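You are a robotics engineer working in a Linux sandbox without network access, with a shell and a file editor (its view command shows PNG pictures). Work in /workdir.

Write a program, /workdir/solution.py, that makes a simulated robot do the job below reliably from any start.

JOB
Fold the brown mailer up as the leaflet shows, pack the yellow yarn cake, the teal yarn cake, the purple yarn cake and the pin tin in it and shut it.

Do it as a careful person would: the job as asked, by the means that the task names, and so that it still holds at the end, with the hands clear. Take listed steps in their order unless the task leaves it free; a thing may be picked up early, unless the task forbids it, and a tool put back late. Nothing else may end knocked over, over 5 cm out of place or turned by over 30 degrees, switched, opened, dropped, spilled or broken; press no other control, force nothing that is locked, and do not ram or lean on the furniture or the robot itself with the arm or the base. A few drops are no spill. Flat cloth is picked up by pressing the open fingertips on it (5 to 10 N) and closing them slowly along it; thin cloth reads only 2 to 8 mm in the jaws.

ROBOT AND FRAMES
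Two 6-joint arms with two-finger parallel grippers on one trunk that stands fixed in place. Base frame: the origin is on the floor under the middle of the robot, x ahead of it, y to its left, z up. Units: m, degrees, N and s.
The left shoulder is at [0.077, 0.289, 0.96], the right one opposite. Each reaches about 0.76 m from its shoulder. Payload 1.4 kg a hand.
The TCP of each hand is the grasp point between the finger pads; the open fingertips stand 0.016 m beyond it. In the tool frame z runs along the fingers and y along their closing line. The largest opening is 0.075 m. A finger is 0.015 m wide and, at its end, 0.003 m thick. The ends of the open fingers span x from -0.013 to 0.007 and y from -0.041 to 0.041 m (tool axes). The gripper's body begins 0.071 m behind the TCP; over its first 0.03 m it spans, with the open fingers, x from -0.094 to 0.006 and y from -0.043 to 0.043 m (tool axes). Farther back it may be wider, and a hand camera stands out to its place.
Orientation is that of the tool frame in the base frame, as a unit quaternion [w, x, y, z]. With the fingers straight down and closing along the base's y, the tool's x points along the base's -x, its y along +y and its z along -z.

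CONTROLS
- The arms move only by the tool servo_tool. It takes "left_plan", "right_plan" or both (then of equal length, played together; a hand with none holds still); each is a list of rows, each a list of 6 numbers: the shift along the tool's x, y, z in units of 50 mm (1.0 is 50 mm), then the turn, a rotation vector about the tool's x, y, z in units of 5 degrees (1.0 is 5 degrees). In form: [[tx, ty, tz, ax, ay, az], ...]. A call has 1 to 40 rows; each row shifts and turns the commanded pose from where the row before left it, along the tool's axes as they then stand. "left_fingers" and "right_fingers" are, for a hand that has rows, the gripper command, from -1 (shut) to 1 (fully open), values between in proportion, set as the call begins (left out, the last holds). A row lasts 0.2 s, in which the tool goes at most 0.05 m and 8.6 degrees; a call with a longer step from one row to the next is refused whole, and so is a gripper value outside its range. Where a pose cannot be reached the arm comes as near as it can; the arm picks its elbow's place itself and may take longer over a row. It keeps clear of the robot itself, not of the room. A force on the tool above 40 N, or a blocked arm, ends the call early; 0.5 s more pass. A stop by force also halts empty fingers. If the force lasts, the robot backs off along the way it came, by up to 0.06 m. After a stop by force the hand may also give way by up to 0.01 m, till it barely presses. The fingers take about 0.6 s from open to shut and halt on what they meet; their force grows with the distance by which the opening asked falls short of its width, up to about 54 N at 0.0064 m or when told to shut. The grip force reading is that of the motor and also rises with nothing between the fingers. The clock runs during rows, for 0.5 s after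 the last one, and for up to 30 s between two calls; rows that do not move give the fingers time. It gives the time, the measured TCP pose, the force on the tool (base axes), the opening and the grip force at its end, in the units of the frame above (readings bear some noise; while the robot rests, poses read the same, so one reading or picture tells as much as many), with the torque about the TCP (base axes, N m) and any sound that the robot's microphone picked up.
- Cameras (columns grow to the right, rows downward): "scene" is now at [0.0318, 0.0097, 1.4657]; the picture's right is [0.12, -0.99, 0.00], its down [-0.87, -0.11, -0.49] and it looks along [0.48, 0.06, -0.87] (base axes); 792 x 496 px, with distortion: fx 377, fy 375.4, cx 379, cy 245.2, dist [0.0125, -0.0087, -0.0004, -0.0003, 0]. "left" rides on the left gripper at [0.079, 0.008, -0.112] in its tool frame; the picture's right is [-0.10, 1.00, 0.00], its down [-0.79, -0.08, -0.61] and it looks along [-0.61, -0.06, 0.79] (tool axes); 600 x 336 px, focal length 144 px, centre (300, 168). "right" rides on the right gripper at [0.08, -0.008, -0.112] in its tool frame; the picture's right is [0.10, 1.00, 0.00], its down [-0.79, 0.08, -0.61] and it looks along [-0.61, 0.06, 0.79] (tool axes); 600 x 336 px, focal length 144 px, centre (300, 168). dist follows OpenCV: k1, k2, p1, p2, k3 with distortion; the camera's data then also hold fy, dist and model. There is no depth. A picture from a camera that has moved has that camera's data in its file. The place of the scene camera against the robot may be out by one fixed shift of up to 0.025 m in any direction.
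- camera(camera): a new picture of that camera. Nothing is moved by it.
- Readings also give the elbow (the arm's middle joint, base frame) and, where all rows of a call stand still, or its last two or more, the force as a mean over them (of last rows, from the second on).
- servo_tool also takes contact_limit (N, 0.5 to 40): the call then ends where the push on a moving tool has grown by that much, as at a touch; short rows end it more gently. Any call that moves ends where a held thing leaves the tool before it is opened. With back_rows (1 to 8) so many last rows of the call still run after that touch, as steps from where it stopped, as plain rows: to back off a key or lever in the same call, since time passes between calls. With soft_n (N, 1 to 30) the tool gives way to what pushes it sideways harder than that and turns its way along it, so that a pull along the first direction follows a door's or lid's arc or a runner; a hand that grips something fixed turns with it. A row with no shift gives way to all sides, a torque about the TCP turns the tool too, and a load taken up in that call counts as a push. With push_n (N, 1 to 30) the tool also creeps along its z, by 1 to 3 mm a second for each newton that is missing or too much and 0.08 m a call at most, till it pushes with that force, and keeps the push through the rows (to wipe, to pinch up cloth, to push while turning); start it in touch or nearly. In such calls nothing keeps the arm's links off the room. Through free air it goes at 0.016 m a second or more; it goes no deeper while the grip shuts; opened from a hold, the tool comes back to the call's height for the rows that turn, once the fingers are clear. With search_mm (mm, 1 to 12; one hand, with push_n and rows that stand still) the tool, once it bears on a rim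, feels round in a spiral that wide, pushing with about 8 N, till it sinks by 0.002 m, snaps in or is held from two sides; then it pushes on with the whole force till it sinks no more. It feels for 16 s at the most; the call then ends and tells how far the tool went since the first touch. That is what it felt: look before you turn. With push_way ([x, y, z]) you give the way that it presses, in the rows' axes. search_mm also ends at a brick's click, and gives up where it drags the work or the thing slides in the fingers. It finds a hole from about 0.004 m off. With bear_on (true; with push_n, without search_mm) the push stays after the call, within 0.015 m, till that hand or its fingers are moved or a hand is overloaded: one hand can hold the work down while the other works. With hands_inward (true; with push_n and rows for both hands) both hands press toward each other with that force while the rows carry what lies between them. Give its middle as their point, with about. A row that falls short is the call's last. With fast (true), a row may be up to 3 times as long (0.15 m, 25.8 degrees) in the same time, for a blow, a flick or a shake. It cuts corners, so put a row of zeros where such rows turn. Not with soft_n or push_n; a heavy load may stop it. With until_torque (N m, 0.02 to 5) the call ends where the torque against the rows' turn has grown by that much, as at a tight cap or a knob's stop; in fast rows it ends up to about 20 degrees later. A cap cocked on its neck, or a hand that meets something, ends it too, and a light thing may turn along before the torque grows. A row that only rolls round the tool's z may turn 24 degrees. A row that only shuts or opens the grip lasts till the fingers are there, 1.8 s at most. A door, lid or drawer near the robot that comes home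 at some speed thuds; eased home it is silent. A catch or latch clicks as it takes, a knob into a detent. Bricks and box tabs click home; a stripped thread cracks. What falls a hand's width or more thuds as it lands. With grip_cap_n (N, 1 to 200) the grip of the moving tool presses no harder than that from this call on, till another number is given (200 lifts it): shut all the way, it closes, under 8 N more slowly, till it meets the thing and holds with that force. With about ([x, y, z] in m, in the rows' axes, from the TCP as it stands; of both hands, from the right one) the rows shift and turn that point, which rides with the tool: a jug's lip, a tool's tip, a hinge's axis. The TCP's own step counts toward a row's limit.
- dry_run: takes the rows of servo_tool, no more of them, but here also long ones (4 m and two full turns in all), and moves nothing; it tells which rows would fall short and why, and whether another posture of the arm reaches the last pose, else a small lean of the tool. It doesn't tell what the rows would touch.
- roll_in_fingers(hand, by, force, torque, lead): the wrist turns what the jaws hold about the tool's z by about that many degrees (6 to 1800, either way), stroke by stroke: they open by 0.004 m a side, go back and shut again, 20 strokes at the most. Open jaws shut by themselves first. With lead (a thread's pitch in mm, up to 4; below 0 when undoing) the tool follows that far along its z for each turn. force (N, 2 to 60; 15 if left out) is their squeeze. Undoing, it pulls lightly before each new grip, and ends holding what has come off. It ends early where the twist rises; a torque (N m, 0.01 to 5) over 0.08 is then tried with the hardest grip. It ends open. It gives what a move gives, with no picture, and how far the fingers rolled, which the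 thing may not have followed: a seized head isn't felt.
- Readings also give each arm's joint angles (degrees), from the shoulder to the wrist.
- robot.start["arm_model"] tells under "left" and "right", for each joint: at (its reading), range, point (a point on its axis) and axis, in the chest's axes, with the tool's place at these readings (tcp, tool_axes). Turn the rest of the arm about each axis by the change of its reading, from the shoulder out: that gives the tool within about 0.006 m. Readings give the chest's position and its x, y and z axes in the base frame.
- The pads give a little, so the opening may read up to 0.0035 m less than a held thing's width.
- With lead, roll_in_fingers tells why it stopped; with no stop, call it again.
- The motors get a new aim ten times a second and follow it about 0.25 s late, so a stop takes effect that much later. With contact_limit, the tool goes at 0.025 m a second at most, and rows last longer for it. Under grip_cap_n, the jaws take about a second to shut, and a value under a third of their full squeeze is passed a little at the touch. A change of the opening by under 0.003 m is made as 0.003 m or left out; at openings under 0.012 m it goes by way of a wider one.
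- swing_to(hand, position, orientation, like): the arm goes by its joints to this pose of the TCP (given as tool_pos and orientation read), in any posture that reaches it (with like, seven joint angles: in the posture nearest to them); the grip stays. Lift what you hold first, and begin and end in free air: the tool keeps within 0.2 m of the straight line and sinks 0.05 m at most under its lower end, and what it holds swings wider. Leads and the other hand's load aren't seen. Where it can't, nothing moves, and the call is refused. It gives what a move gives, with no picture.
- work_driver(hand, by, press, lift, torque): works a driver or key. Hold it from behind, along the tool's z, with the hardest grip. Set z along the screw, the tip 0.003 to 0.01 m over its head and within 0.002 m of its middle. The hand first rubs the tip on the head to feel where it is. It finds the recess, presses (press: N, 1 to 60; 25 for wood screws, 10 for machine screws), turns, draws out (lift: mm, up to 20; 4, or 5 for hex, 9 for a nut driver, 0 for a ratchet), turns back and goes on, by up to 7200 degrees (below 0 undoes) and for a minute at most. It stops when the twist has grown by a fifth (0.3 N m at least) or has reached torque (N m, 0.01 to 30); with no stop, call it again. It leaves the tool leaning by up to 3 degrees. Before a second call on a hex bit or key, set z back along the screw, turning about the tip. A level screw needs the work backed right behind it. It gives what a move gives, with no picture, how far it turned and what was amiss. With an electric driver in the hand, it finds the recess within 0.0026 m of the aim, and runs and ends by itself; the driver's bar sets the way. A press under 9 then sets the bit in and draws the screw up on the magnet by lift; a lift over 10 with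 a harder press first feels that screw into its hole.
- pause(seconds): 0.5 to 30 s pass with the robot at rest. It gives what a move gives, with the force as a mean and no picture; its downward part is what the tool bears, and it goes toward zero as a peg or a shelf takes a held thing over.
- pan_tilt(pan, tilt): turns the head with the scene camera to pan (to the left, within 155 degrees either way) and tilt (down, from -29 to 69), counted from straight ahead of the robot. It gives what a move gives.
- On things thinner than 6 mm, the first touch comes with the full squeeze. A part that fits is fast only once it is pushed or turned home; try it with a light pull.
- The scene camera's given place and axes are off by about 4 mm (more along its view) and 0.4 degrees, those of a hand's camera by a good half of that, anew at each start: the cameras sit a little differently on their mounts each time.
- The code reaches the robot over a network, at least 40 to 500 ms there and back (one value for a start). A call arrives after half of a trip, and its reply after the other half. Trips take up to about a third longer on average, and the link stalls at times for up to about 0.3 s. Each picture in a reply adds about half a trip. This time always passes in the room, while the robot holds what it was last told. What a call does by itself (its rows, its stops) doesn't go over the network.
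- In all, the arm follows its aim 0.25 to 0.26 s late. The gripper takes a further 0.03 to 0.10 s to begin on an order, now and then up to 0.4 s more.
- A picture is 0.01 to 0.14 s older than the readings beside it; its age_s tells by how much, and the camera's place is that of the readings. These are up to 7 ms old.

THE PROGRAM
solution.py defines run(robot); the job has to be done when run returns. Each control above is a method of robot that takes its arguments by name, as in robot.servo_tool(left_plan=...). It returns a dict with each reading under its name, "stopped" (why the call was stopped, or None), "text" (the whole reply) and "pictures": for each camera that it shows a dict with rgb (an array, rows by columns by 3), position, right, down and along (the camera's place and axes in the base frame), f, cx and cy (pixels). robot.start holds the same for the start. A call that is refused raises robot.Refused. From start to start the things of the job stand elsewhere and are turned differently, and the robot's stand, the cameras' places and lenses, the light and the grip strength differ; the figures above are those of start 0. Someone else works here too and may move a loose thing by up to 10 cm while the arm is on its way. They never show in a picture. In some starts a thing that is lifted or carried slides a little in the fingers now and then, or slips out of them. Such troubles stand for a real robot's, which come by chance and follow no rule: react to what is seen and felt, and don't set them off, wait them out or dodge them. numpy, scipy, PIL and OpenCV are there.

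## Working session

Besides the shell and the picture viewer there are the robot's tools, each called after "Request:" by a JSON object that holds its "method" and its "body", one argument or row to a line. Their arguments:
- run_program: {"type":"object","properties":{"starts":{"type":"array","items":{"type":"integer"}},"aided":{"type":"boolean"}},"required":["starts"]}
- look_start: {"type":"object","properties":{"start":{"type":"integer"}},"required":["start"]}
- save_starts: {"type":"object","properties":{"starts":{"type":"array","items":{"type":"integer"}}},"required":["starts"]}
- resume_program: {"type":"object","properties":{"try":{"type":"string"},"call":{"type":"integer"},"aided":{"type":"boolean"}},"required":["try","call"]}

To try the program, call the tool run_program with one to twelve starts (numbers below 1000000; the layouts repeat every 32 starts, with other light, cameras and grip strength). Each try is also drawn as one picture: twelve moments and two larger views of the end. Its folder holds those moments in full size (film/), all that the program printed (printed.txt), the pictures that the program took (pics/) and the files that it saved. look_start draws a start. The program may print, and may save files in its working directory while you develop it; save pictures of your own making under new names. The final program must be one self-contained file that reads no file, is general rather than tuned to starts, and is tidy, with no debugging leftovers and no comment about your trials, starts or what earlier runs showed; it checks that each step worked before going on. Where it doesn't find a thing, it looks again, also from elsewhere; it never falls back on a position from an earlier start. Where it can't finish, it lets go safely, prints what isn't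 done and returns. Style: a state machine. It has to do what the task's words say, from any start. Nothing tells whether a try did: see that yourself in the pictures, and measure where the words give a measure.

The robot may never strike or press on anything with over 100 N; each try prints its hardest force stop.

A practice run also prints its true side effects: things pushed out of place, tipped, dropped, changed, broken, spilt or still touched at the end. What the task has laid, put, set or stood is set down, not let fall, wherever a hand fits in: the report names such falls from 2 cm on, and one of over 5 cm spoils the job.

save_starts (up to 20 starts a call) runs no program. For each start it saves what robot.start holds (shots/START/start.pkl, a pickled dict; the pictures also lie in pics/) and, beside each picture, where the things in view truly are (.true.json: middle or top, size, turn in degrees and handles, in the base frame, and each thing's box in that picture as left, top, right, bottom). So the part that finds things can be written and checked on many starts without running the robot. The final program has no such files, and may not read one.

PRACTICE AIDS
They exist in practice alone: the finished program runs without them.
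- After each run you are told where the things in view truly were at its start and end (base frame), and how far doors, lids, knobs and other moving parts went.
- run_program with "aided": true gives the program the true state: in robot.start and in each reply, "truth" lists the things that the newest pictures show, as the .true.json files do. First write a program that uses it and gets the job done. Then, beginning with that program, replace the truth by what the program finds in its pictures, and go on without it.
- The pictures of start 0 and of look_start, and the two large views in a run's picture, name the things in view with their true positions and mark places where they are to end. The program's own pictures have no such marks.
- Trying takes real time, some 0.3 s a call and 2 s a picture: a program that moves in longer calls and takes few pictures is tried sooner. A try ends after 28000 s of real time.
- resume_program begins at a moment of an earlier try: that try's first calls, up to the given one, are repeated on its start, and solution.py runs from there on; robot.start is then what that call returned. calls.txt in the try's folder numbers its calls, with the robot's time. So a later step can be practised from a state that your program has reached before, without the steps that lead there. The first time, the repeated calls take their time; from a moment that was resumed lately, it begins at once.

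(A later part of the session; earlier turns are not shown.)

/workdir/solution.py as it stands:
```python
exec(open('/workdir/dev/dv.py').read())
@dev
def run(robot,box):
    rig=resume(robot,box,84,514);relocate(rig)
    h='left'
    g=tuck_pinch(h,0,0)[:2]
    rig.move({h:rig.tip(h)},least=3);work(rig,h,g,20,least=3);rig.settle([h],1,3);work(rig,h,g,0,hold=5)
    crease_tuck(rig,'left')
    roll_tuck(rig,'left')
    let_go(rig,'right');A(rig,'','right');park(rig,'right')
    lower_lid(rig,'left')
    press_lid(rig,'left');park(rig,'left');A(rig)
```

```bash
cd /workdir; cat src/f_fold.py src/g_pack.py
```

```text
# ---------------------------------------------------------------- folding

OTHER = {"left": "right", "right": "left"}
STOP = 140        # a crease goes no farther, and from there it springs back to about square
STANDING = 84
STIFF = {"front": 3.1, "back": 3.1, "lid": 2.8, "tuck": 2.6, "outer": 1.7, "inner": 1.7, "ear": 0.8, "wing": 1.1}


def bend(angles, name, angle, x, y, axes, rest=0, extra=0, opening=0, finger=None):
    """The aim at which a fingertip, on the outside of a panel at (x, y), holds its crease at this angle."""
    frame, shift = panel_frames({**angles, name: angle})[name]
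    _, point, axis, _ = PANELS[name]
    radius = np.linalg.norm(np.cross(vec(x, y, CARD / 2) - point, axis))
    force = spring(STIFF[name.split()[-1]], angle, rest) / radius + extra
    return *touching(frame @ vec(x, y, 0) + shift, -frame[:, 2], axes, opening, finger), force * frame[:, 2]


def lag(rig, hand, aim):
    """How far the fingertips stay short of an aim, along its push."""
    place, _, push = placed(rig, aim)[0]
    return (place - rig.tip(hand)[0]) @ unit(push[:3])


def crease_hard(rig, hand, aim, seconds=6):
    """Keep a crease at its stop till it has set; tells whether the fingertips really bear on it."""
    work(rig, hand, aim, least=3, hold=int(seconds * 5))
    print('  lag', round(lag(rig, hand, aim), 1), rig.load(hand))
    return abs(lag(rig, hand, aim)) < 9


def lift_off(rig, hand, distance=70):
    """Take the push off and draw the fingers back the way they point."""
    place, axes = rig.goal[hand]
    rig.move({hand: [(place, axes), (place + UP * 8, axes), (place + unit(UP - axes[:, 2]) * distance, axes)]},
             step=15, least=2, hold=0)


def park(rig, *hands):
    rig.move({hand: (vec(280, 330 * SIDE[hand], 940), DOWN) for hand in hands}, step=40)


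def pry_flap(rig, name, least):
    hand = "left" if name.startswith("left") else "right"
    crease, outward, length, axes, tilt = {
        "front": ((-54, 35, 0), (-1, 0, 0), 52.5, stance(hand, 8, 90, 90), 40),
        "wing": ((168, 87.2, 0), (0, 1, 0), 43.8, stance(hand, 30), 30),
        "inner": ((0, 158.1, 0), (0, 1, 0), 50.4, stance(hand), 42)}[name.split()[-1]]
    for _ in range(4):
        print(pry(rig, hand, sided(hand, *crease), sided(hand, *outward), length, axes, tilt), end=' ')
        A(rig, name, hand);rig.view('scene');relocate(rig)
        if rig.robot.ang[name] > least:
            return


def pry_flaps(rig):
    for name, least in (("front", 24), ("right wing", 9), ("right inner", 9), ("left inner", 9)):
        pry_flap(rig, name, least)
        if "inner" in name:
            park(rig, name.split()[0])


def raise_back(rig):
    hand, scoop = "right", stance("right", 62, 75, -15)

    def under(x, y, z):
        return touching(sided(hand, x, y, z), UP, scoop, 72, -UP)

    def lifted(angle, radius, y=64):
        return bend({}, "back", angle, 54 + radius, -y, ry(-min(0.5 * angle, 40)) @ scoop, opening=72, finger=-UP)

    def pushed(angle, radius=46, y=68, toward=90, extra=0):
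        return bend({}, "back", angle, 54 + radius, -y, stance(hand, 52, toward, toward - 90), 50, extra)

    work(rig, hand, under(150, 165, 40), 72, step=30)
    hold_down(rig, "left", -25, 30, stance("left", 42, 0, 90))
    work(rig, hand, under(150, 143, 0.5), step=10)
    work(rig, hand, [under(150, 110, 0.5), (*under(148, 64, 1.5), sided(hand, 0, -1.5, 0))], step=6)
    work(rig, hand, [lifted(angle, radius) for angle, radius in ((10, 92), (25, 85), (40, 78), (57, 70), (75, 65),
                                                                 (90, 62), (105, 62))], step=8, hold=10)
    print('  lag', lag(rig, hand, lifted(105, 62)), rig.load(hand))
    work(rig, hand, [lifted(75, 65), lifted(50, 70)[:2], lifted(35, 80)[:2], lifted(35, 80, 150)[:2]], step=12)
    work(rig, hand, pushed(6, 95, 160, 80), 0, step=12)
    work(rig, hand, [pushed(6, 95, toward=80), pushed(30, 65), pushed(55, 52)] +
         [pushed(angle) for angle in (75, 90, 105, 120, STOP)], step=10)
    crease_hard(rig, hand, pushed(STOP, extra=3))
    work(rig, hand, [pushed(120), pushed(100)[:2], pushed(65)[:2], pushed(55, 60, 170)[:2]], step=12)
    lift_off(rig, hand)
    lift_off(rig, "left")
    park(rig, *HANDS)


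def swing_front(rig, rest):
    """Pinch the front wall and turn it about its crease, as far as the raised lid leaves room for the hand."""
    hand, first = "right", max(60, rest + 10)
    inward, up = ry(first) @ UP, ry(first) @ vec(-1, 0, 0)
    edge = on_panel({"front": rest}, "front", -106.5, -58)
    depth = min(22, (edge[2] - 11) / up[2])
    across = depth * np.tan((first - rest) * RAD)

    def gripping(angle):
        return on_panel({"front": angle}, "front", depth - 106.5, -58), ry(angle - 90) @ stance(hand, 35, 90, 90)

    around, axes = edge + inward * (across / 2 + 3) - up * depth, gripping(first)[1]
    work(rig, hand, (around - axes[:, 2] * 55, axes), across + 24, step=30)
    work(rig, hand, (around, axes), step=8)
    rig.settle([hand], 2, 2)
    br(rig,hand,'around');A(rig,'',hand)
    work(rig, hand, gripping(first), 0, least=4, hold=4, grip_cap_n=30)
    held = rig.width(hand)
    br(rig,hand,'shut');A(rig,'',hand)
    work(rig, hand, [(*gripping(angle), -UP) for angle in (80, 95, 108)], step=15, hold=20)
    br(rig,hand,'110');A(rig,'',hand)
    work(rig, hand, [gripping(angle) for angle in (90, 65)], step=15, hold=0)
    work(rig, hand, gripping(63), 24, grip_cap_n=200)
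    lift_off(rig, hand)
    return held


def crease_front(rig):
    hand = "right"

    def pushed(angle, extra=0):
        return bend({}, "front", angle, -54 - 42, -32, stance(hand, 45, np.interp(angle, (60, 100), (55, 90)), 90), 55, extra)

    work(rig, hand, above(pushed(38), 50), 0, step=30)
    hold_down(rig, "left", 10, 25, stance("left", 42, 90, 90))
    work(rig, hand, pushed(38), step=10)
    work(rig, hand, [pushed(angle) for angle in (60, 80, 100, 120, STOP)], step=8)
    crease_hard(rig, hand, pushed(STOP, extra=10), 10)
    work(rig, hand, [pushed(120), pushed(100)[:2], pushed(72)[:2]], step=12)
    lift_off(rig, hand)
    lift_off(rig, "left")
    park(rig, *HANDS)


def front_grip(hand, angle):
    return on_panel({"front": angle}, "front", -84, SIDE[hand] * 38), ry(angle - 90) @ stance(hand, 35, 90, 90)


def hold_front(rig, hand, rest):
    """Pinch the front wall and press it on the table: that holds the mailer and keeps the wall from sagging."""
    grip = front_grip(hand, rest)
    work(rig, hand, above(grip, 55), 28, step=30)
    work(rig, hand, grip, step=10)
    rig.settle([hand], 1, 3)
    work(rig, hand, grip, 0, hold=7, grip_cap_n=20)
    br(rig,hand,'pinch');A(rig,'',hand)
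    work(rig, hand, (*front_grip(hand, 87), -8 * UP), least=3)
    br(rig,hand,'down');A(rig,'',hand)


def let_go(rig, hand, opening=30):
    """Take the push off, open the fingers and draw them back."""
    rig.move({hand: rig.tip(hand)}, least=3, hold=1)
    rig.move({hand: rig.goal[hand]}, {hand: opening}, hold=3, grip_cap_n=200)
    lift_off(rig, hand)


EAR_STANCES = {"front": (vec(38, 55, 90), vec(48, 100, 90)), "back": (vec(56, 100, 10), vec(53, 55, -35))}


EAR_PATH = ((-28, 18), (0, 18), (30, 18), (60, 18), (90, 18), (112, 18), (STOP, 17), (115, 16), (95, 16), (62, 16))


def ear_aims(hand, wall, walls):
    """The fingertips slide down the ear as they fold it, so that their drag keeps its wall from leaning out."""
    first, last = EAR_STANCES[wall]
    aims = []
    for angle, height in EAR_PATH:
        axes = stance(hand, *first + (last - first) * np.clip(angle / 90, 0, 1))
        x = (54 + height) * (1 if wall == "back" else -1)
        aims.append(bend(walls, f"{hand} {wall} ear", angle, x, SIDE[hand] * 133, axes, 0 if len(aims) < 7 else 80,
                         1 if wall == 'front' and angle == STOP else 0))
    return aims


def fold_ear(rig, hand, wall, walls):
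    aims = ear_aims(hand, wall, walls)
    work(rig, hand, [(aims[0][0] - aims[0][1][:, 2] * 50, aims[0][1]), aims[0]], 0, step=25)
    work(rig, hand, aims[1:7], step=8, hold=0)
    A(rig,'ear',hand)
    crease_hard(rig, hand, aims[6], 5)
    work(rig, hand, aims[7:], step=8)
    lift_off(rig, hand)


def rolled(hand, outer, roll):
    """The creases of a side: the outer wall's, and the two at its top, which share the roll."""
    rim = np.interp(roll, (25, 90), (0, 35))
    return {hand + " outer": outer, hand + " rim": rim, hand + " inner": roll - rim}


def side_aim(hand, outer, roll, radius, tilt, lean, opening, finger, force=0.8, x=0):
    """The aim at which one fingertip holds the side so far rolled up, bearing on its inner wall."""
    frame, shift = panel_frames(rolled(hand, outer, roll))[hand + " inner"]
    axes = rx(-SIDE[hand] * tilt) @ stance(hand, lean)
    place = frame @ sided(hand, x, 158.1 + radius, 0) + shift
    return *touching(place, -frame[:, 2], axes, opening, sided(hand, 0, finger, 0)), force * frame[:, 2]


def raise_side_path(hand, most=88):
    scoop = rx(-SIDE[hand] * 62) @ stance(hand, 18)
    under = [touching(sided(hand, 0, y, z), UP, scoop, 60, -UP) for y, z in ((228, 40), (222, 1.5), (190, 1.5))]
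    rising = [side_aim(hand, outer, roll, 30, 62, lean, 60, 1)
              for outer, roll, lean in ((10, 22, 18), (25, 28, 18), (45, 36, 20), (68, 46, 24), (most, 56, 28))]
    leaving = [side_aim(hand, outer, roll, 30, 62, 28, 60, 1, 0) for outer, roll in ((68, 46), (50, 38), (30, 30))]
    return under, rising, leaving


ROLL = [  # outer wall, roll, the hand's tilt and lean, its opening
    [(40, 24, 50, 36, 48), (57, 24, 48, 38, 48), (75, 28, 42, 40, 48), (88, 45, 36, 42, 48), (89, 70, 30, 42, 48),
     (90, 92, 22, 42, 48), (90, 108, 15, 42, 48)],
    [(90, 130, 8, 42, 40)], [(90, 148, 3, 42, 31)], [(90, 163, 0, 42, 22)]]


def roll_stage(rig, hand, stage):
    aims = [side_aim(hand, outer, roll, 37, tilt, lean, opening, -1, 2 if 40 < roll < 120 else 1)
            for outer, roll, tilt, lean, opening in stage]
    if len(aims) > 1:
        work(rig, hand, above(aims[0], 50)[0:2], stage[0][4], step=30)
        work(rig, hand, side_aim(hand, 25, 24, 37, 50, 36, 48, -1)[:2], step=15)
    work(rig, hand, aims, stage[-1][4], step=8, hold=3)
    br(rig,hand,stage[-1]);A(rig,'',OTHER[hand])


def twist_aim(hand, twist, down, torque):
    """The aim of a pinch on the doubled side wall that is turned inwards by this angle.

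    The outer pad bears on the wall's top while the inner fingertip drags the inner wall down.
    """
    sine, cosine, thick = np.sin(twist * RAD), np.cos(twist * RAD), 9.8
    axes = rx(SIDE[hand] * twist) @ stance(hand, 38)
    depth = (22 + thick * sine) / cosine
    opening = thick * cosine + depth * sine
    place = sided(hand, 0, 99.7 - thick, 57.6 - depth) + sided(hand, 0, cosine, sine) * opening / 2
    return place, axes, vec(0, 0, -down, SIDE[hand] * torque, 0, 0)


def latch_side(rig, hand):
    """Twist the pinch until the tabs click into the floor, and let the creases set there."""
    clicks = rig.clicks
    work(rig, hand, [twist_aim(hand, twist, 12, torque) for twist, torque in ((10, 1000), (17, 1500), (24, 1800), (32, 2000))],
         least=3, hold=30)
    br(rig,hand,'twisted');A(rig,'',hand)
    work(rig, hand, twist_aim(hand, 32, 3, 2000), least=3, hold=0)
    br(rig,hand,'eased');A(rig,'',hand)
    work(rig, hand, [twist_aim(hand, 32, 3, 2000), twist_aim(hand, 28, 0, 0), twist_aim(hand, 5, 0, 0)], 38, least=2, hold=0)
    return rig.clicks > clicks


# ---------------------------------------------------------------- packing

SLOTS = [(20, 57), (-3, 19), (20, -19), (-3, -57)]


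def around(foot, height, axes, up=UP):
    """The pose in which the fingers' ends lie along the upper part of a round thing that stands at foot."""
    return foot + up * max(height - 9, 13) + axes[:, 2] * 8, axes


def slot_pose(hand, slot, height):
    """The hand keeps away from the lid by tipping what goes to the back of the tray."""
    tip = ry(-18 if slot[0] > 0 else -10)
    return around(vec(*slot, CARD + 21 * abs(tip[2, 0])), height, tip @ stance(hand, 25, 90, 90), tip[:, 2])


def pack(rig, hand, foot, height, slot, axes):
    grip = around(foot, height, axes)
    rig.move({hand: above(grip, 70)}, {hand: 70}, step=30)
    rig.move({hand: grip}, step=10)
    rig.settle([hand], 1.5, 2)
    rig.move({hand: grip}, {hand: 0}, hold=8, grip_cap_n=6)
    br(rig,hand,'grip')
    goal = slot_pose(hand, slot, height)
    short = goal[0] - vec(0, 5 * (slot != SLOTS[0]), 0), goal[1]
    way = placed(rig, [(sided(hand, -25, 240, 80), goal[1]), (sided(hand, -25, 120, 80), goal[1]), above(short, 64)])
    rig.move({hand: [above(grip, 68), *way]}, step=20, carrying=True)
    rig.settle([hand], 1.5, 2)
    br(rig,hand,'over')
    work(rig, hand, [above(short, 2), above(goal, 1)], step=8, carrying=True)
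    br(rig,hand,'low')
    work(rig, hand, (*goal, -0.8 * UP), least=2)
    br(rig,hand,'down')
    work(rig, hand, goal, rig.width(hand) + 7, hold=3, grip_cap_n=200)
    work(rig, hand, [above(goal, 50), (goal[0] + sided(hand, -30, 30, 100), goal[1])], step=15, hold=0)
```

```bash
cd /workdir; cat src/h_lid.py dev/dv.py dev/ck.py dev/ov.py dev/mont.py
```

```text
# ---------------------------------------------------------------- the lid

TRAY = {"front": 90, "back": 90, **{f"{hand} {name}": 90 for hand in HANDS
                                    for name in ("front ear", "back ear", "outer", "rim", "inner")}}


WING_PATH = (-20, 0, 30, 60, 90, 120, 153, 120, 95, 62)


def wing_aims(hand):
    first, last = vec(56, 88, 0), vec(53, 55, -35)
    return [bend(TRAY, hand + " wing", angle, 170, SIDE[hand] * 123, stance(hand, *first + (last - first) * np.clip(angle / 90, 0, 1)),
                 0 if i < 7 else 80) for i, angle in enumerate(WING_PATH)]


STRADDLE = 36


def tuck_aim(hand, lid, tuck, tilt, opening, finger, rest, radius=33, lean=38):
    """The aim at which the front (-1) or rear (1) fingertip holds the tuck flap, pushing towards the lid's hinge."""
    corner = on_panel({**TRAY, "lid": lid, "tuck": tuck}, "tuck", 211.5 + radius, 0, 0)
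    axes = ry(-tilt) @ stance(hand, lean, 90, 90)
    place = corner + 6.5 * axes[:, 0] * np.sign(axes[2, 0]) - ry(-tilt)[:, 0] * finger * opening / 2
    push = spring(STIFF["tuck"], tuck, rest) / (radius * np.sin(max(tuck, 40) * RAD)) * unit(vec(54, 0, 54.6) - corner)
    return place + sided(hand, 0, 10, 0), axes, push + ry(-lid) @ vec(-spring(STIFF["lid"], lid) / 100, 0, 0)


def tuck_pinch(hand, lid, tuck, opening=CARD):
    return tuck_aim(hand, lid, tuck, min(lid + tuck, 76), opening, 1, 0, 24, 46)


def hold_tuck(rig, hand):
    """Pinch the upright tuck flap and press down on it: that holds the lid and the tray."""
    grip = tuck_pinch(hand, 0, 0)[:2]
    work(rig, hand, above(grip, 50), 40, step=30)
    work(rig, hand, grip, step=10)
    rig.settle([hand], 1.5, 2)
    work(rig, hand, grip, 0, hold=7, grip_cap_n=200)
    work(rig, hand, (*grip, -6 * UP), least=3)
    br(rig,hand,'tuck');A(rig,'',hand)


def fold_wing(rig, hand):
    aims = wing_aims(hand)
    work(rig, hand, [(aims[0][0] + sided(hand, 0, 35, 0), aims[0][1]), aims[0]], 0, step=25)
    work(rig, hand, aims[1:7], step=8, hold=0)
    br(rig,hand,'wing');br(rig,OTHER[hand],'');A(rig,'',hand)
    rig.settle([hand], 1.5, 3);br(rig,hand,'wing')
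    rig.robot.pause(seconds=5);A(rig,'',hand)
    work(rig, hand, aims[7:], step=8)
    lift_off(rig, hand)


def hold_side(rig, hand):
    """Pinch a finished side wall near the front and press it on the table."""
    grip = sided(hand, -13, 94.8, 40), stance(hand, 57)
    work(rig, hand, [(grip[0] + vec(-35, 0, 60), grip[1]), (grip[0] + vec(-10, 0, 30), grip[1])], 30, step=30)
    work(rig, hand, grip, step=10)
    rig.settle([hand], 1.5, 2)
    work(rig, hand, grip, 0, hold=7, grip_cap_n=15)
    work(rig, hand, (*grip, -7 * UP), least=3)
    br(rig,hand,'side');A(rig,'',hand)


def crease_tuck(rig, hand):
    """Turn the pinched flap as far as the wrist goes, then ease the pinch and press on with the upper finger."""
    work(rig, hand, [(*tuck_pinch(hand, 1, tuck)[:2], vec(spring(STIFF["tuck"], tuck) / 104, 0, -2)) for tuck in (0, 30, 55, 75)],
         step=12)
    br(rig,hand,'turned');A(rig,'',hand)
    for tuck, opening in ((78, 3), (82, 8), (87, 14), (93, 21), (100, 28)):
        work(rig, hand, tuck_pinch(hand, 3, tuck, opening), opening if opening > CARD else 0, least=2, hold=1)
    work(rig, hand, tuck_pinch(hand, 3, 110, 28), step=6, hold=30)
    br(rig,hand,'creased');A(rig,'',hand)
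    work(rig, hand, [tuck_aim(hand, 3, tuck, 76, 28, 1, 62, 24, 46) for tuck in (90, 70, 55)], step=8)
    br(rig,hand,'up');A(rig,'',hand)
    place, axes = rig.goal[hand]
    rig.move({hand: [(place - axes[:, 2] * 50, axes), (place - axes[:, 2] * 50 + UP * 45, axes)]}, step=15)
    A(rig,'',hand)


def roll_tuck(rig, hand):
    first = tuck_aim(hand, 0, 50, -10, 46, -1, 62)
    work(rig, hand, above(first, 12), 46, step=12)
    work(rig, hand, first, step=8)
    rig.settle([hand], 1, 3)
    for a in ((6,65,-12),(7,80,-14),(7,97,-17),(8,114,-20)):
        work(rig, hand, tuck_aim(hand,*a,46,-1,62), step=6)
        br(rig,hand,a);A(rig,'',hand)
    last = tuck_aim(hand, 9, 116, -20, STRADDLE, -1, 62)
    work(rig, hand, last, STRADDLE, hold=3)
    br(rig,hand,'shut');A(rig,'',hand)
    work(rig, hand, (*last[:2], -UP), least=3)
    br(rig,hand,'free');A(rig,'',hand)


def lower_lid(rig, hand):
    for lid in (25,40,55,65,74):
        work(rig, hand, (*tuck_aim(hand, lid, 118, lid - 31, STRADDLE, -1, 62)[:2], -1.5 * UP), step=8)
        br(rig,hand,lid);A(rig,'',hand)


def lid_aim(hand, lid, tilt, force):
    """The aim at which the rear fingertip presses the lid down."""
    corner = on_panel({**TRAY, "lid": lid}, "lid", 107 + 74, SIDE[hand] * 10, 0)
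    axes = ry(-tilt) @ stance(hand, 38, 90, 90)
    return corner + 6.5 * axes[:, 0] * np.sign(axes[2, 0]) - ry(-tilt)[:, 0] * STRADDLE / 2, axes, -force * UP


def press_lid(rig, hand):
    for a in ((75,30,1.5),(78,15,1.5),(84,0,2),(90,0,3),(91,0,8)):
        work(rig, hand, lid_aim(hand, *a), STRADDLE + 5, step=8)
        br(rig,hand,a);A(rig,'',hand)
    rig.robot.pause(seconds=8)
    work(rig, hand, lid_aim(hand, 90, 0, 0), least=3)
    lift_off(rig, hand)
import sys,glob,pickle,time,os
for _f in sorted(glob.glob('/workdir/src/*.py')): exec(compile(open(_f).read(),_f,'exec'))
np.set_printoptions(precision=1,suppress=True,linewidth=200)
TN={'front wall':'front','back wall':'back','lid':'lid','tuck flap':'tuck'}
for a in HANDS: TN.update({a+' outer wall':a+' outer',a+' wall top':a+' rim',a+' inner wall':a+' inner',a+' front ear':a+' front ear',a+' back ear':a+' back ear',a+' lid wing':a+' wing'})
SHORT={n:(n if ' ' not in n else n[0].upper()+''.join(w[0] for w in n.split()[1:])) for n in CREASES}
class Spy:
    """wraps robot; keeps truth"""
    def __init__(s,robot):
        s.r=robot;s.start=robot.start;s.Refused=robot.Refused;s.T={};s.ang={};s.fresh={};s.n=0;s.note(robot.start)
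    def note(s,r):
        tr=r.get('truth') or []
        if isinstance(tr,dict): tr=tr['things']
        if tr: s.fresh={}
        for t in tr:
            n=t['name'].replace('brown mailer ','');s.T[n]=t
            if n in TN: s.ang[TN[n]]=s.fresh[TN[n]]=t['now']
        ex=[l for l in r['text'].split('\n') if l and not l.startswith(('time','left_','right_','chest','head','left joints','right joints','truth','camera','picture','stops so'))]
        if (ex or r['stopped']) and not r.get('pictures'): print(f'   ![{s.n}]',r['stopped'],[e[:160] for e in ex])
    def __getattr__(s,k):
        f=getattr(s.r,k)
        def g(**kw):
            r=f(**kw);s.n+=1;s.note(r);return r
        return g
    def box(s):
        t=s.T['brown mailer'];return vec(t['centre'][0]*1000,t['centre'][1]*1000,wrap(t['yaw']+90))
    def say(s):
        t=s.T['brown mailer']
        said=s.__dict__.setdefault('said',{});new=[n for n in CREASES if n in s.fresh and abs(s.fresh[n]-said.get(n,0))>.9];said.update({n:s.fresh[n] for n in new})
        return f"box{s.box()}"+(f" t{t['tilt']} " if t['tilt'] else ' ')+' '.join(f'{SHORT[n]}:{s.fresh[n]:.0f}' for n in new)
def show(rig,h,tag=''):
    o,F=rig.belief.box();p,R=rig.tip(h);g=rig.goal[h]
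    print(f"[{rig.robot.n}] {tag} {h[0]} p{F.T@(p-o)} d{F.T@(p-g[0])} r{np.round(F.T@rotvec(R@g[1].T))} F{np.round(rig.force(h))} w{rig.width(h):.1f} e{rig.command[h]-rig.read_joints(h)}")
def overlay(rig,view,S=2):
    b=rig.belief;pose=b.camera_on_box(view)
    im=cv2.resize(view.rgb,None,fx=S,fy=S,interpolation=cv2.INTER_CUBIC).clip(0,255).astype(np.uint8)
    for n,(Q,o) in panel_frames(b.angles()).items():
        W=clip_near(np.c_[PANELS[n][3],np.full(len(PANELS[n][3]),1.5)]@Q.T+o,pose)
        if len(W): cv2.polylines(im,[np.round(((view.project(W,pose)+.5)*S-.5)*8).astype(np.int32)],True,(0,0,255),1,cv2.LINE_AA,3)
    if hasattr(b,'last'):
        for p in b.last['targets']: cv2.circle(im,tuple(np.round((p+.5)*S-.5).astype(int)),1,(0,255,0),-1)
    return im
def save_rig(rig,name):
    pickle.dump((rig.robot.n,rig.robot.T,rig.robot.ang,{k:v for k,v in rig.__dict__.items() if k not in('robot','belief')},rig.belief.__dict__),open(f'/workdir/dev/st_{name}.pkl','wb'));print('SAVED',name,'call',rig.robot.n)
def load_rig(robot,name,cls=None):
    n,T,ang,d,b=pickle.load(open(f'/workdir/dev/st_{name}.pkl','rb'))
    start=robot.start
    if 'left_tool_pos' not in start: robot.start=d['reading']
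    spy=Spy(robot);spy.n=n;spy.T=T;spy.ang=ang
    rig=(cls or Rig)(spy);d['push']={h:np.r_[d.get('push',{}).get(h,()),np.zeros(6)][:6] for h in HANDS};rig.__dict__.update(d);rig.belief.__dict__.update(b);return rig
def W(rig,p,R):
    o,F=rig.belief.box();return o+F@np.array(p,float),F@R
PARKS={'left':(vec(260,350,960),DOWN),'right':(vec(260,-350,960),DOWN)}
def calibrate(rig):
    b=rig.belief
    for h in HANDS:
        p,R=PARKS[h];q=np.roll(Rotation.from_matrix(R).as_quat(),1)
        rig.reading=rig.robot.swing_to(hand=h,position=list(p/1000),orientation=list(q));rig.command[h]=solve_arm(h,(p+R@TIP,R),rig.read_joints(h))[0]
    rig.reading=rig.robot.pan_tilt(pan=0,tilt=62)
    v=rig.view('scene');b.reset(WHERE['box'],rig.robot.box(),[1,1,.3]);b.reset(WHERE['table'],720,.1)
    print('scene',b.update(v,(20,12,8,5,3,2.5)),b['scene camera'])
    for h,s in SIDE.items():
        out=[]
        for p,R in [((20,110,110),rz(-30)),((70,40,60),ry(-25)@rz(-70)),((-20,30,50),rx(-30)@rz(-90)),((30,140,50),rx(-30)@rz(0)),((60,20,50),rx(-25)@ry(-20)@rz(20)),((-20,60,60),ry(15)@rz(-20))]:
            M=np.diag([1,s,1.]);rig.move({h:W(rig,M@p,M@R@M@DOWN)},{h:0},step=30,hold=3)
            out.append(round(float(b.update(rig.view(h),(25,16,10,6,4,2.5) if not out else (10,6,4,2.5))),2))
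        print(h,out,b[h],b[h+' camera'])
        rig.move({h:PARKS[h]},step=30)
def peek(rig,tag='',cam='scene'):
    v=rig.view(cam);print(f'[{rig.robot.n}] {tag}',rig.robot.say());return v
def br(rig,h,tag,off=0):
    o,F=rig.belief.box();p,R=rig.tip(h);g=rig.goal[h]
    print(f"{tag} {h[0]}{F.T@(p+R[:,1]*off-o)} d{np.round(F.T@(p-g[0]))} L{F.T@rig.load(h)} w{rig.width(h):.1f}",end=' | ')

def ang(rig,tag,*names):
    rig.view('scene');print(f'[{rig.robot.n}]',tag,{SHORT[n]:rig.robot.fresh.get(n) for n in names},rig.robot.box())

def relocate(rig):
    rig.belief.reset(WHERE['box'],rig.robot.box(),[1,1,.3])
def A(rig,tag='',cam='scene'):
    rig.view(cam);print(f'[{rig.robot.n}]',tag,rig.robot.say())

import atexit
SNAPS={}
def snap(rig):
    if isinstance(rig.robot,Spy):
        d={k:v for k,v in rig.__dict__.items() if k not in('robot','belief')}
        d['reading']={k:v for k,v in d['reading'].items() if k not in('pictures','truth')}
        SNAPS[rig.robot.n]=pickle.dumps((rig.robot.n,rig.robot.T,rig.robot.ang,d,{k:v for k,v in rig.belief.__dict__.items() if k!='last'}))
def _hook(name):
    f=getattr(Rig,name)
    def g(self,*a,**k):
        snap(self);return f(self,*a,**k)
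    setattr(Rig,name,g)
for _n in('move','view','settle'): _hook(_n)
def dev(f):
    def run(robot):
        box=[]
        try: f(robot,box)
        except Failure as e: print('FAILURE',e)
        finally:
            if box and sys.exc_info()[0] is None: snap(box[0]);print('END call',box[0].robot.n)
            pickle.dump(SNAPS,open('states.pkl','wb'))
    return run
def resume(robot,box,run,call):
    n,T,ang,d,b=pickle.loads(pickle.load(open(glob.glob(f'/workdir/runs/{run:03d}_*/states.pkl')[0] if isinstance(run,int) else f'/workdir/runs/{run}/states.pkl','rb'))[call])
    robot.start=d['reading']
    spy=Spy(robot);spy.n=n;spy.T=T;spy.ang=ang
    rig=Rig(spy);rig.__dict__.update(d);rig.belief.__dict__.update(b);box.append(rig);return rig
# clearance checker (dev only)
exec(open('/workdir/dev/dv.py').read())
def _t(z): return np.interp(z,[-76,-36,0],[27,10,3])
def _xs(z): return np.interp(z,[-69,-51,0],[-94,-50,-7])
def finger_pts(w):
    P=[]
    for z in np.r_[0:-70:-4]:
        xs=np.linspace(6,_xs(z),max(3,int((6-_xs(z))/6)))
        for s in(1,-1):
            for x in xs:
                P+= [(x,s*w/2,z),(x,s*(w/2+_t(z)),z)]
    return np.array(P)
def box_pts(lo,hi,st=10):
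    g=[np.linspace(a,b,max(2,int((b-a)/st)+1)) for a,b in zip(lo,hi)]
    P=np.stack(np.meshgrid(*g),-1).reshape(-1,3)
    return P[((P==np.array(lo))|(P==np.array(hi))).any(1)]
BODY=box_pts((-94,-47,-111),(7,47,-71))
_a=np.linspace(0,2*np.pi,16,endpoint=False)
BODY=np.r_[BODY,[(-44+34*np.cos(a),34*np.sin(a),z) for a in _a for z in (-120,-135,-150,-165)]]
def cam_pts(h):
    s=SIDE[h];return np.r_[box_pts((74,s*8-14,-153),(102,s*8+14,-125),7),[(x,0,-139-(88-x)*.15) for x in range(0,80,6)]]
_sph=np.array([unit(v) for v in np.random.RandomState(0).randn(60,3)])
FIELD={}
for n,(p,c,a,o) in PANELS.items():
    m=np.ones((900,900),np.uint8);cv2.fillPoly(m,[np.round((o+450)*8).astype(np.int32)],0,shift=3)
    FIELD[n]=cv2.distanceTransform(m,cv2.DIST_L2,5)
ORIGIN=vec(388,-22,720)
def parts(h,pose,w,origin=None):
    origin=ORIGIN if origin is None else origin
    p,R=pose;q,miss=solve_arm(h,(p+origin,R))
    pl=chain(h,q)[2]-origin
    f=finger_pts(w)
    out={'tip':f[f[:,2]>-13]@R.T+p,'fing':f[f[:,2]<=-13]@R.T+p,'body':BODY@R.T+p,'cam':cam_pts(h)@R.T+p,
         'wrist':np.concatenate([pl[j]+r*_sph for j,r in((3,42),(4,42),(5,34))]),
         'arm':np.concatenate([pl[2]+(pl[3]-pl[2])*k+35*_sph for k in(0,.2,.4,.6,.8)])}
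    return out,q,miss
def clear(pts,angles,skip=()):
    res={}
    fr=panel_frames(angles)
    for part,P in pts.items():
        if part!='tip': res[part,'table']=P[:,2].min()-(0 if part!='fing' else -8)
        for n,(Q,o) in fr.items():
            if n in skip or (part,n) in skip: continue
            L=(P-o)@Q;ij=np.clip(np.round(L[:,:2]+450).astype(int),0,899)
            d=np.hypot(FIELD[n][ij[:,1],ij[:,0]],np.maximum(np.abs(L[:,2]-1.5)-1.5,0))
            res[part,n]=d.min()
        if part in('wrist','body','cam'):
            B=P+ORIGIN;dx=B[:,0]-155;dz=B[:,2]-880;res[part,'plate']=(np.hypot(np.maximum(dx,0),np.maximum(dz,0))+np.minimum(np.maximum(dx,dz),0)).min()-(15 if part=='cam' else 0)-12
    return res
def hands_gap(a,b):
    from scipy.spatial import cKDTree
    return cKDTree(np.concatenate(list(a.values()))).query(np.concatenate(list(b.values())))[0].min()
def margin(q): return np.minimum(q-JOINT_LOW,JOINT_HIGH-q)
def rep(h,pose,w,angles,lim=8,tag='',other=None,skip=()):
    pts,q,miss=parts(h,pose,w);c=clear(pts,angles,skip)
    s=' '.join(f'{a}/{SHORT.get(b,b)}:{d:.0f}' for (a,b),d in sorted(c.items(),key=lambda t:t[1]) if d<lim)
    print(tag,f'q{np.round(q).astype(int)}','MISS %.0f'%miss if miss>1 else '',s,'gap%.0f'%hands_gap(pts,other) if other else '');return pts
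def draw(angles,hands,views=((0,0),(90,0),(0,90)),S=1.3,size=400):
    ims=[]
    for az,el in views:
        V=rx(-90+el)@rz(90-az) ; im=np.full((size,size,3),255,np.uint8)
        def pr(P):
            L=(np.asarray(P)-(20,0,70))@V.T;return np.stack([size/2+S*L[...,0],size/2-S*L[...,1]],-1)
        for n,(Q,o) in panel_frames(angles).items():
            Wp=np.c_[PANELS[n][3],np.full(len(PANELS[n][3]),1.5)]@Q.T+o
            cv2.polylines(im,[np.round(pr(Wp)).astype(np.int32)],True,(30,90,160),1,cv2.LINE_AA)
        for pts,col in zip(hands,((200,0,0),(0,140,0))):
            for k,P in pts.items():
                for u in pr(P): cv2.circle(im,tuple(np.round(u).astype(int)),0,col if k not in('wrist','arm') else (170,170,170),-1)
        ims.append(im)
    return np.hstack(ims)
def score(h,pose,w,angles,other=None,skip=(),cap=25):
    pts,q,miss=parts(h,pose,w);c=clear(pts,angles,skip)
    v=[d+(5 if a in('tip','fing') else 0) for (a,b),d in c.items()]+[margin(q).min()*1.5-miss*3]
    if other: v.append(hands_gap(pts,other)-4)
    return np.minimum(v,cap)
def search(f,lo,hi,n=150,rounds=5,seed=0,x0=None):
    rs=np.random.RandomState(seed);lo,hi=np.array(lo,float),np.array(hi,float)
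    def val(x):
        v=np.concatenate(f(*x));return v.min()-0.02*np.maximum(12-v,0).sum()
    X=lo+(hi-lo)*rs.rand(n,len(lo))
    if x0 is not None: X[0]=x0
    V=np.array([val(x) for x in X])
    for r in range(rounds):
        top=X[np.argsort(-V)[:5]];Y=np.clip(np.repeat(top,n//15,0)+rs.randn(5*(n//15),len(lo))*(hi-lo)*0.1*0.65**r,lo,hi)
        X=np.r_[X,Y];V=np.r_[V,[val(x) for x in Y]]
    for i in np.argsort(-V)[:4]: print(np.round(X[i]),round(V[i],1))
    return X[V.argmax()]
exec(open('/workdir/dev/ck.py').read())
import json
from PIL import Image
def load_view(path):
    d=json.load(open(path[:-4]+'.json'));d['rgb']=np.array(Image.open(path).convert('RGB'));return d
class Fake:
    start=None;Refused=Exception
def rig_at(run,call):
    f=Fake();b=[];return resume(f,b,run,call)
def view_at(rig,path):
    name=path[:-4].split('_')[-1];v=View(name,load_view(path))
    if name in HANDS: v.read_tool,v.joints=rig.read_tool(name),rig.joints(name)
    return v
def topdown(v,pose,S=0.25,z=720,X=(900,100),Y=(750,-650)):
    xs,ys=np.meshgrid(np.arange(X[0],X[1],-1/S),np.arange(Y[0],Y[1],-1/S),indexing='ij')
    uv=v.project(np.stack([xs,ys,0*xs+z],-1),pose).astype(np.float32)
    return cv2.remap(v.rgb,uv[...,0],uv[...,1],cv2.INTER_LINEAR).astype(np.uint8)
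import sys,glob,os
from PIL import Image, ImageDraw
# usage: mont.py run cols scale [crop l,t,r,b] names...
runs=sorted(glob.glob('/workdir/runs/*'),key=lambda p:int(os.path.basename(p).split('_')[0]))
run=runs[int(sys.argv[1])] if sys.argv[1].startswith('-') else glob.glob(f'/workdir/runs/{int(sys.argv[1]):03d}_*')[0]
cols=int(sys.argv[2]);sc=float(sys.argv[3]);names=sys.argv[4:];crop=None
if ',' in names[0]: crop=tuple(map(int,names[0].split(',')));names=names[1:]
fs=[]
for n in names:
    sl=slice(None)
    if ':' in n:
        n,*a=n.split(':'); sl=slice(*[int(x) if x else None for x in a])
    fs+=sorted(glob.glob(f'{run}/pics/*{n}*.png'),key=lambda p:int(os.path.basename(p).split('_')[0]))[sl]
ims=[]
for f in fs:
    im=Image.open(f).convert('RGB')
    if crop and ('scene' in f or not any('scene' in g for g in fs)): im=im.crop(crop)
    k=sc if not ims or 'scene' in f else ims[0].width/im.width;im=im.resize((int(im.width*k),int(im.height*k)),Image.LANCZOS); ImageDraw.Draw(im).text((3,3),os.path.basename(f)[:-4],fill=(255,0,0)); ims.append(im)
w=max(i.width for i in ims);h=max(i.height for i in ims)
M=Image.new('RGB',(w*min(cols,len(ims)),h*((len(ims)+cols-1)//cols)))
for i,im in enumerate(ims): M.paste(im,(i%cols*w,i//cols*h))
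M.save('/workdir/dev/m.png'); print(run,M.size,len(ims))
```

```bash
cd /workdir; ls runs/075_start12; for r in 056 061 065 067; do echo "=== $r"; cat runs/${r}_start12/solution.py; done
```

```text
calls.txt
film
film.png
pics
printed.txt
solution.py
states.pkl
=== 056
exec(open('/workdir/dev/dv.py').read())
@dev
def run(robot,box):
    rig=resume(robot,box,34,113)
    pry_flaps(rig);A(rig,'flaps');relocate(rig)
    raise_back(rig);A(rig,'back');relocate(rig)
    swing_front(rig,rig.robot.ang['front']);A(rig,'swung','right');rig.view('scene');relocate(rig)
    crease_front(rig);A(rig,'creased');relocate(rig)
    for h in ('right','left'):
        hold_down(rig,OTHER[h],5,45,stance(OTHER[h],35,90,90))
        for w in ('back','front'):
            fold_ear(rig,h,w,{'front':82,'back':78});A(rig,h+w,h);relocate(rig)
        lift_off(rig,OTHER[h]);park(rig,*HANDS);A(rig);relocate(rig)
=== 061
exec(open('/workdir/dev/dv.py').read())
@dev
def run(robot,box):
    rig=resume(robot,box,60,250);relocate(rig)
    slide(rig,{'left':(-5,60),'right':(-5,-60)},vec(388,-15,0),30);park(rig,*HANDS);A(rig,'slid');relocate(rig)
    for h in ('right','left'):
        o=OTHER[h]
        hold_down(rig,o,5,45,stance(o,35,90,90))
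        for wall in ('back','front'):
            walls={k:rig.robot.ang[k] for k in ('front','back')}
            fold_ear(rig,h,wall,walls);A(rig,wall,h);A(rig)
        lift_off(rig,o);park(rig,*HANDS);A(rig,h);relocate(rig)
=== 065
exec(open('/workdir/dev/dv.py').read())
@dev
def run(robot,box):
    rig=resume(robot,box,61,259);relocate(rig)
    for h in ('right','left'):
        o=OTHER[h]
        hold_front(rig,o,rig.robot.ang['front']);relocate(rig)
        for wall in ('back','front'):
            walls={'front':87,'back':rig.robot.ang['back']}
            fold_ear(rig,h,wall,walls);A(rig,wall,h)
        if h=='left': raise_side(rig,h,76)
        let_go(rig,o);park(rig,*HANDS);A(rig,h,h);A(rig);relocate(rig)
    hold_front(rig,'left',rig.robot.ang['front']);relocate(rig)
    raise_side(rig,'right')
    let_go(rig,'left');A(rig,'','left');park(rig,*HANDS);A(rig)
=== 067
exec(open('/workdir/dev/dv.py').read())
@dev
def run(robot,box):
    rig=resume(robot,box,65,348);relocate(rig)
    h='right';o=OTHER[h]
    hold_back_ear(rig,o,rig.robot.ang);relocate(rig)
    P=roll_side_path(h)
    work(rig,h,(P[0][0][0]-P[0][0][1][:,2]*40,P[0][0][1]),48,step=30)
    for i,(st,ps) in enumerate(zip(ROLL,P)):
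        if i==2: work(rig,o,(*ear_grip(o,89),-7*UP),least=3);br(rig,o,'upright');A(rig,'',o)
        for s,p in zip(st,ps): work(rig,h,p,s[3],step=8,hold=1);br(rig,h,s[:2]);A(rig,'',h)
    rig.view('scene');rig.view(o)
    p=(sided(h,0,94.8,20),stance(h,42))
    work(rig,h,p,0,grip_cap_n=15,hold=8);br(rig,h,'crimp');A(rig,'',h);rig.view('scene')
    work(rig,h,p,40,grip_cap_n=200,hold=4);A(rig,'open',h)
    lift_off(rig,h);A(rig,'end',h);A(rig,'end',o)
```

```bash
cd /workdir; for r in 034 072 075 077 082; do echo "=== $r"; cat runs/${r}_start12/solution.py; done
```

```text
=== 034
exec(open('/workdir/dev/dv.py').read())
@dev
def run(robot,box):
    rig=load_rig(robot,'home12b');box.append(rig);G={'left':(0,125),'right':(0,-125)}
    slide(rig,G,vec(420,-22,0));park(rig,*HANDS);A(rig,'A');relocate(rig)
    pry_front(rig);A(rig,'pried');relocate(rig)
    slide(rig,G,vec(390,-22,0));park(rig,*HANDS);A(rig,'B');relocate(rig)
    pry_flaps(rig);A(rig,'pried');relocate(rig)
    raise_back(rig);A(rig,'back');relocate(rig)
    raise_front(rig);A(rig,'front');relocate(rig)
    for h in('right','left'):
        hold_down(rig,OTHER[h],5,55,stance(OTHER[h],30,90,90))
        for w in('front','back'):
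            fold_ear(rig,h,w);A(rig,h+w)
        lift_off(rig,OTHER[h]);park(rig,*HANDS);A(rig,h);relocate(rig)
=== 072
exec(open('/workdir/dev/dv.py').read())
@dev
def run(robot,box):
    rig=resume(robot,box,67,377);relocate(rig)
    h='right';o=OTHER[h];s=SIDE[h]
    def aim(al,d0,down=0,torque=0,w=9.8,lean=38):
        R=rx(s*al)@stance(h,lean);c=R[:,1]*np.sign(R[1,1]*s)
        d=(d0+w*np.sin(al*RAD))/np.cos(al*RAD);g=w*np.cos(al*RAD)+d*np.sin(al*RAD)
        return sided(h,0,99.7-w,54.6-d+3)+c*g/2,R,np.r_[0,0,-down,s*torque,0,0]
    work(rig,h,aim(5,22,2),20,least=4,hold=3);br(rig,h,'pre');A(rig,'',o)
    work(rig,h,aim(5,22,6,400),0,hold=8,grip_cap_n=200);br(rig,h,'crimp');print(np.round(rotvec(rig.tip(h)[1]@rig.goal[h][1].T)),end='');A(rig,'',o)
    let_go(rig,o);park(rig,o)
    for al,tq in ((8,900),(12,1300),(16,1600),(20,1800),(25,2000),(30,2000)):
        work(rig,h,aim(al,22,13,tq),least=3);br(rig,h,al);print(np.round(rotvec(rig.tip(h)[1]@rig.goal[h][1].T)),end='');A(rig,'',h)
    rig.view('scene')
=== 075
exec(open('/workdir/dev/dv.py').read())
@dev
def run(robot,box):
    rig=resume(robot,box,72,387)
    h='right';o=OTHER[h]
    print(latch_side(rig,h));A(rig,'open',h);rig.view('scene');relocate(rig)
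    g=sided(h,0,94.8,30),stance(h,38)
    work(rig,h,g,hold=1);work(rig,h,g,0,hold=6,grip_cap_n=12);work(rig,h,(*g,-8*UP),least=3);br(rig,h,'hold');A(rig,'',h)
    h,o=o,h
    for st in ROLL[:-1]: roll_stage(rig,h,st)
    work(rig,h,twist_aim(h,5,2,0),24,least=4,hold=3);A(rig,'',o)
    work(rig,h,twist_aim(h,5,6,400),0,hold=8,grip_cap_n=200);br(rig,h,'crimp');A(rig,'',o)
    let_go(rig,o);park(rig,o)
    print(latch_side(rig,h))
    lift_off(rig,h);A(rig,'',h);park(rig,h);A(rig)
=== 077
exec(open('/workdir/dev/dv.py').read())
@dev
def run(robot,box):
    rig=resume(robot,box,75,425);relocate(rig)
    for h,n,H,k in (('left','pin tin',20,0),('left','purple yarn cake',28,1),('right','yellow yarn cake',28,2),('right','teal yarn cake',28,3)):
        c=np.array(rig.robot.T[n]['centre'])*1000;c[2]=720
        pack(rig,h,c,H,SLOTS[k],stance(h,25,70,70))
        park(rig,h);A(rig);relocate(rig);o,F=rig.belief.box()
        print({m[:4]:(F.T@(np.array(t['centre'])*1000-o),t.get('tilt')) for m,t in rig.robot.T.items() if 'yarn' in m or 'tin' in m})
    hold_tuck(rig,'right');fold_wing(rig,'left');let_go(rig,'right');park(rig,*HANDS);A(rig);relocate(rig)
    hold_tuck(rig,'left');fold_wing(rig,'right');park(rig,'right');A(rig,'','left')
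    turn_tuck(rig,'left');let_go(rig,'left');park(rig,'left');A(rig)
=== 082
exec(open('/workdir/dev/dv.py').read())
@dev
def run(robot,box):
    rig=resume(robot,box,77,499);relocate(rig)
    fold_wing(rig,'right');A(rig,'','right')
    hold_side(rig,'right')
    turn_tuck(rig,'left');let_go(rig,'left',STRADDLE)
    let_go(rig,'right')
    work(rig,'right',(vec(-60,-190,160),stance('right',15,90,0)),step=30);A(rig,'','right');relocate(rig)
    roll_tuck(rig,'left')
    lower_lid(rig,'left')
```

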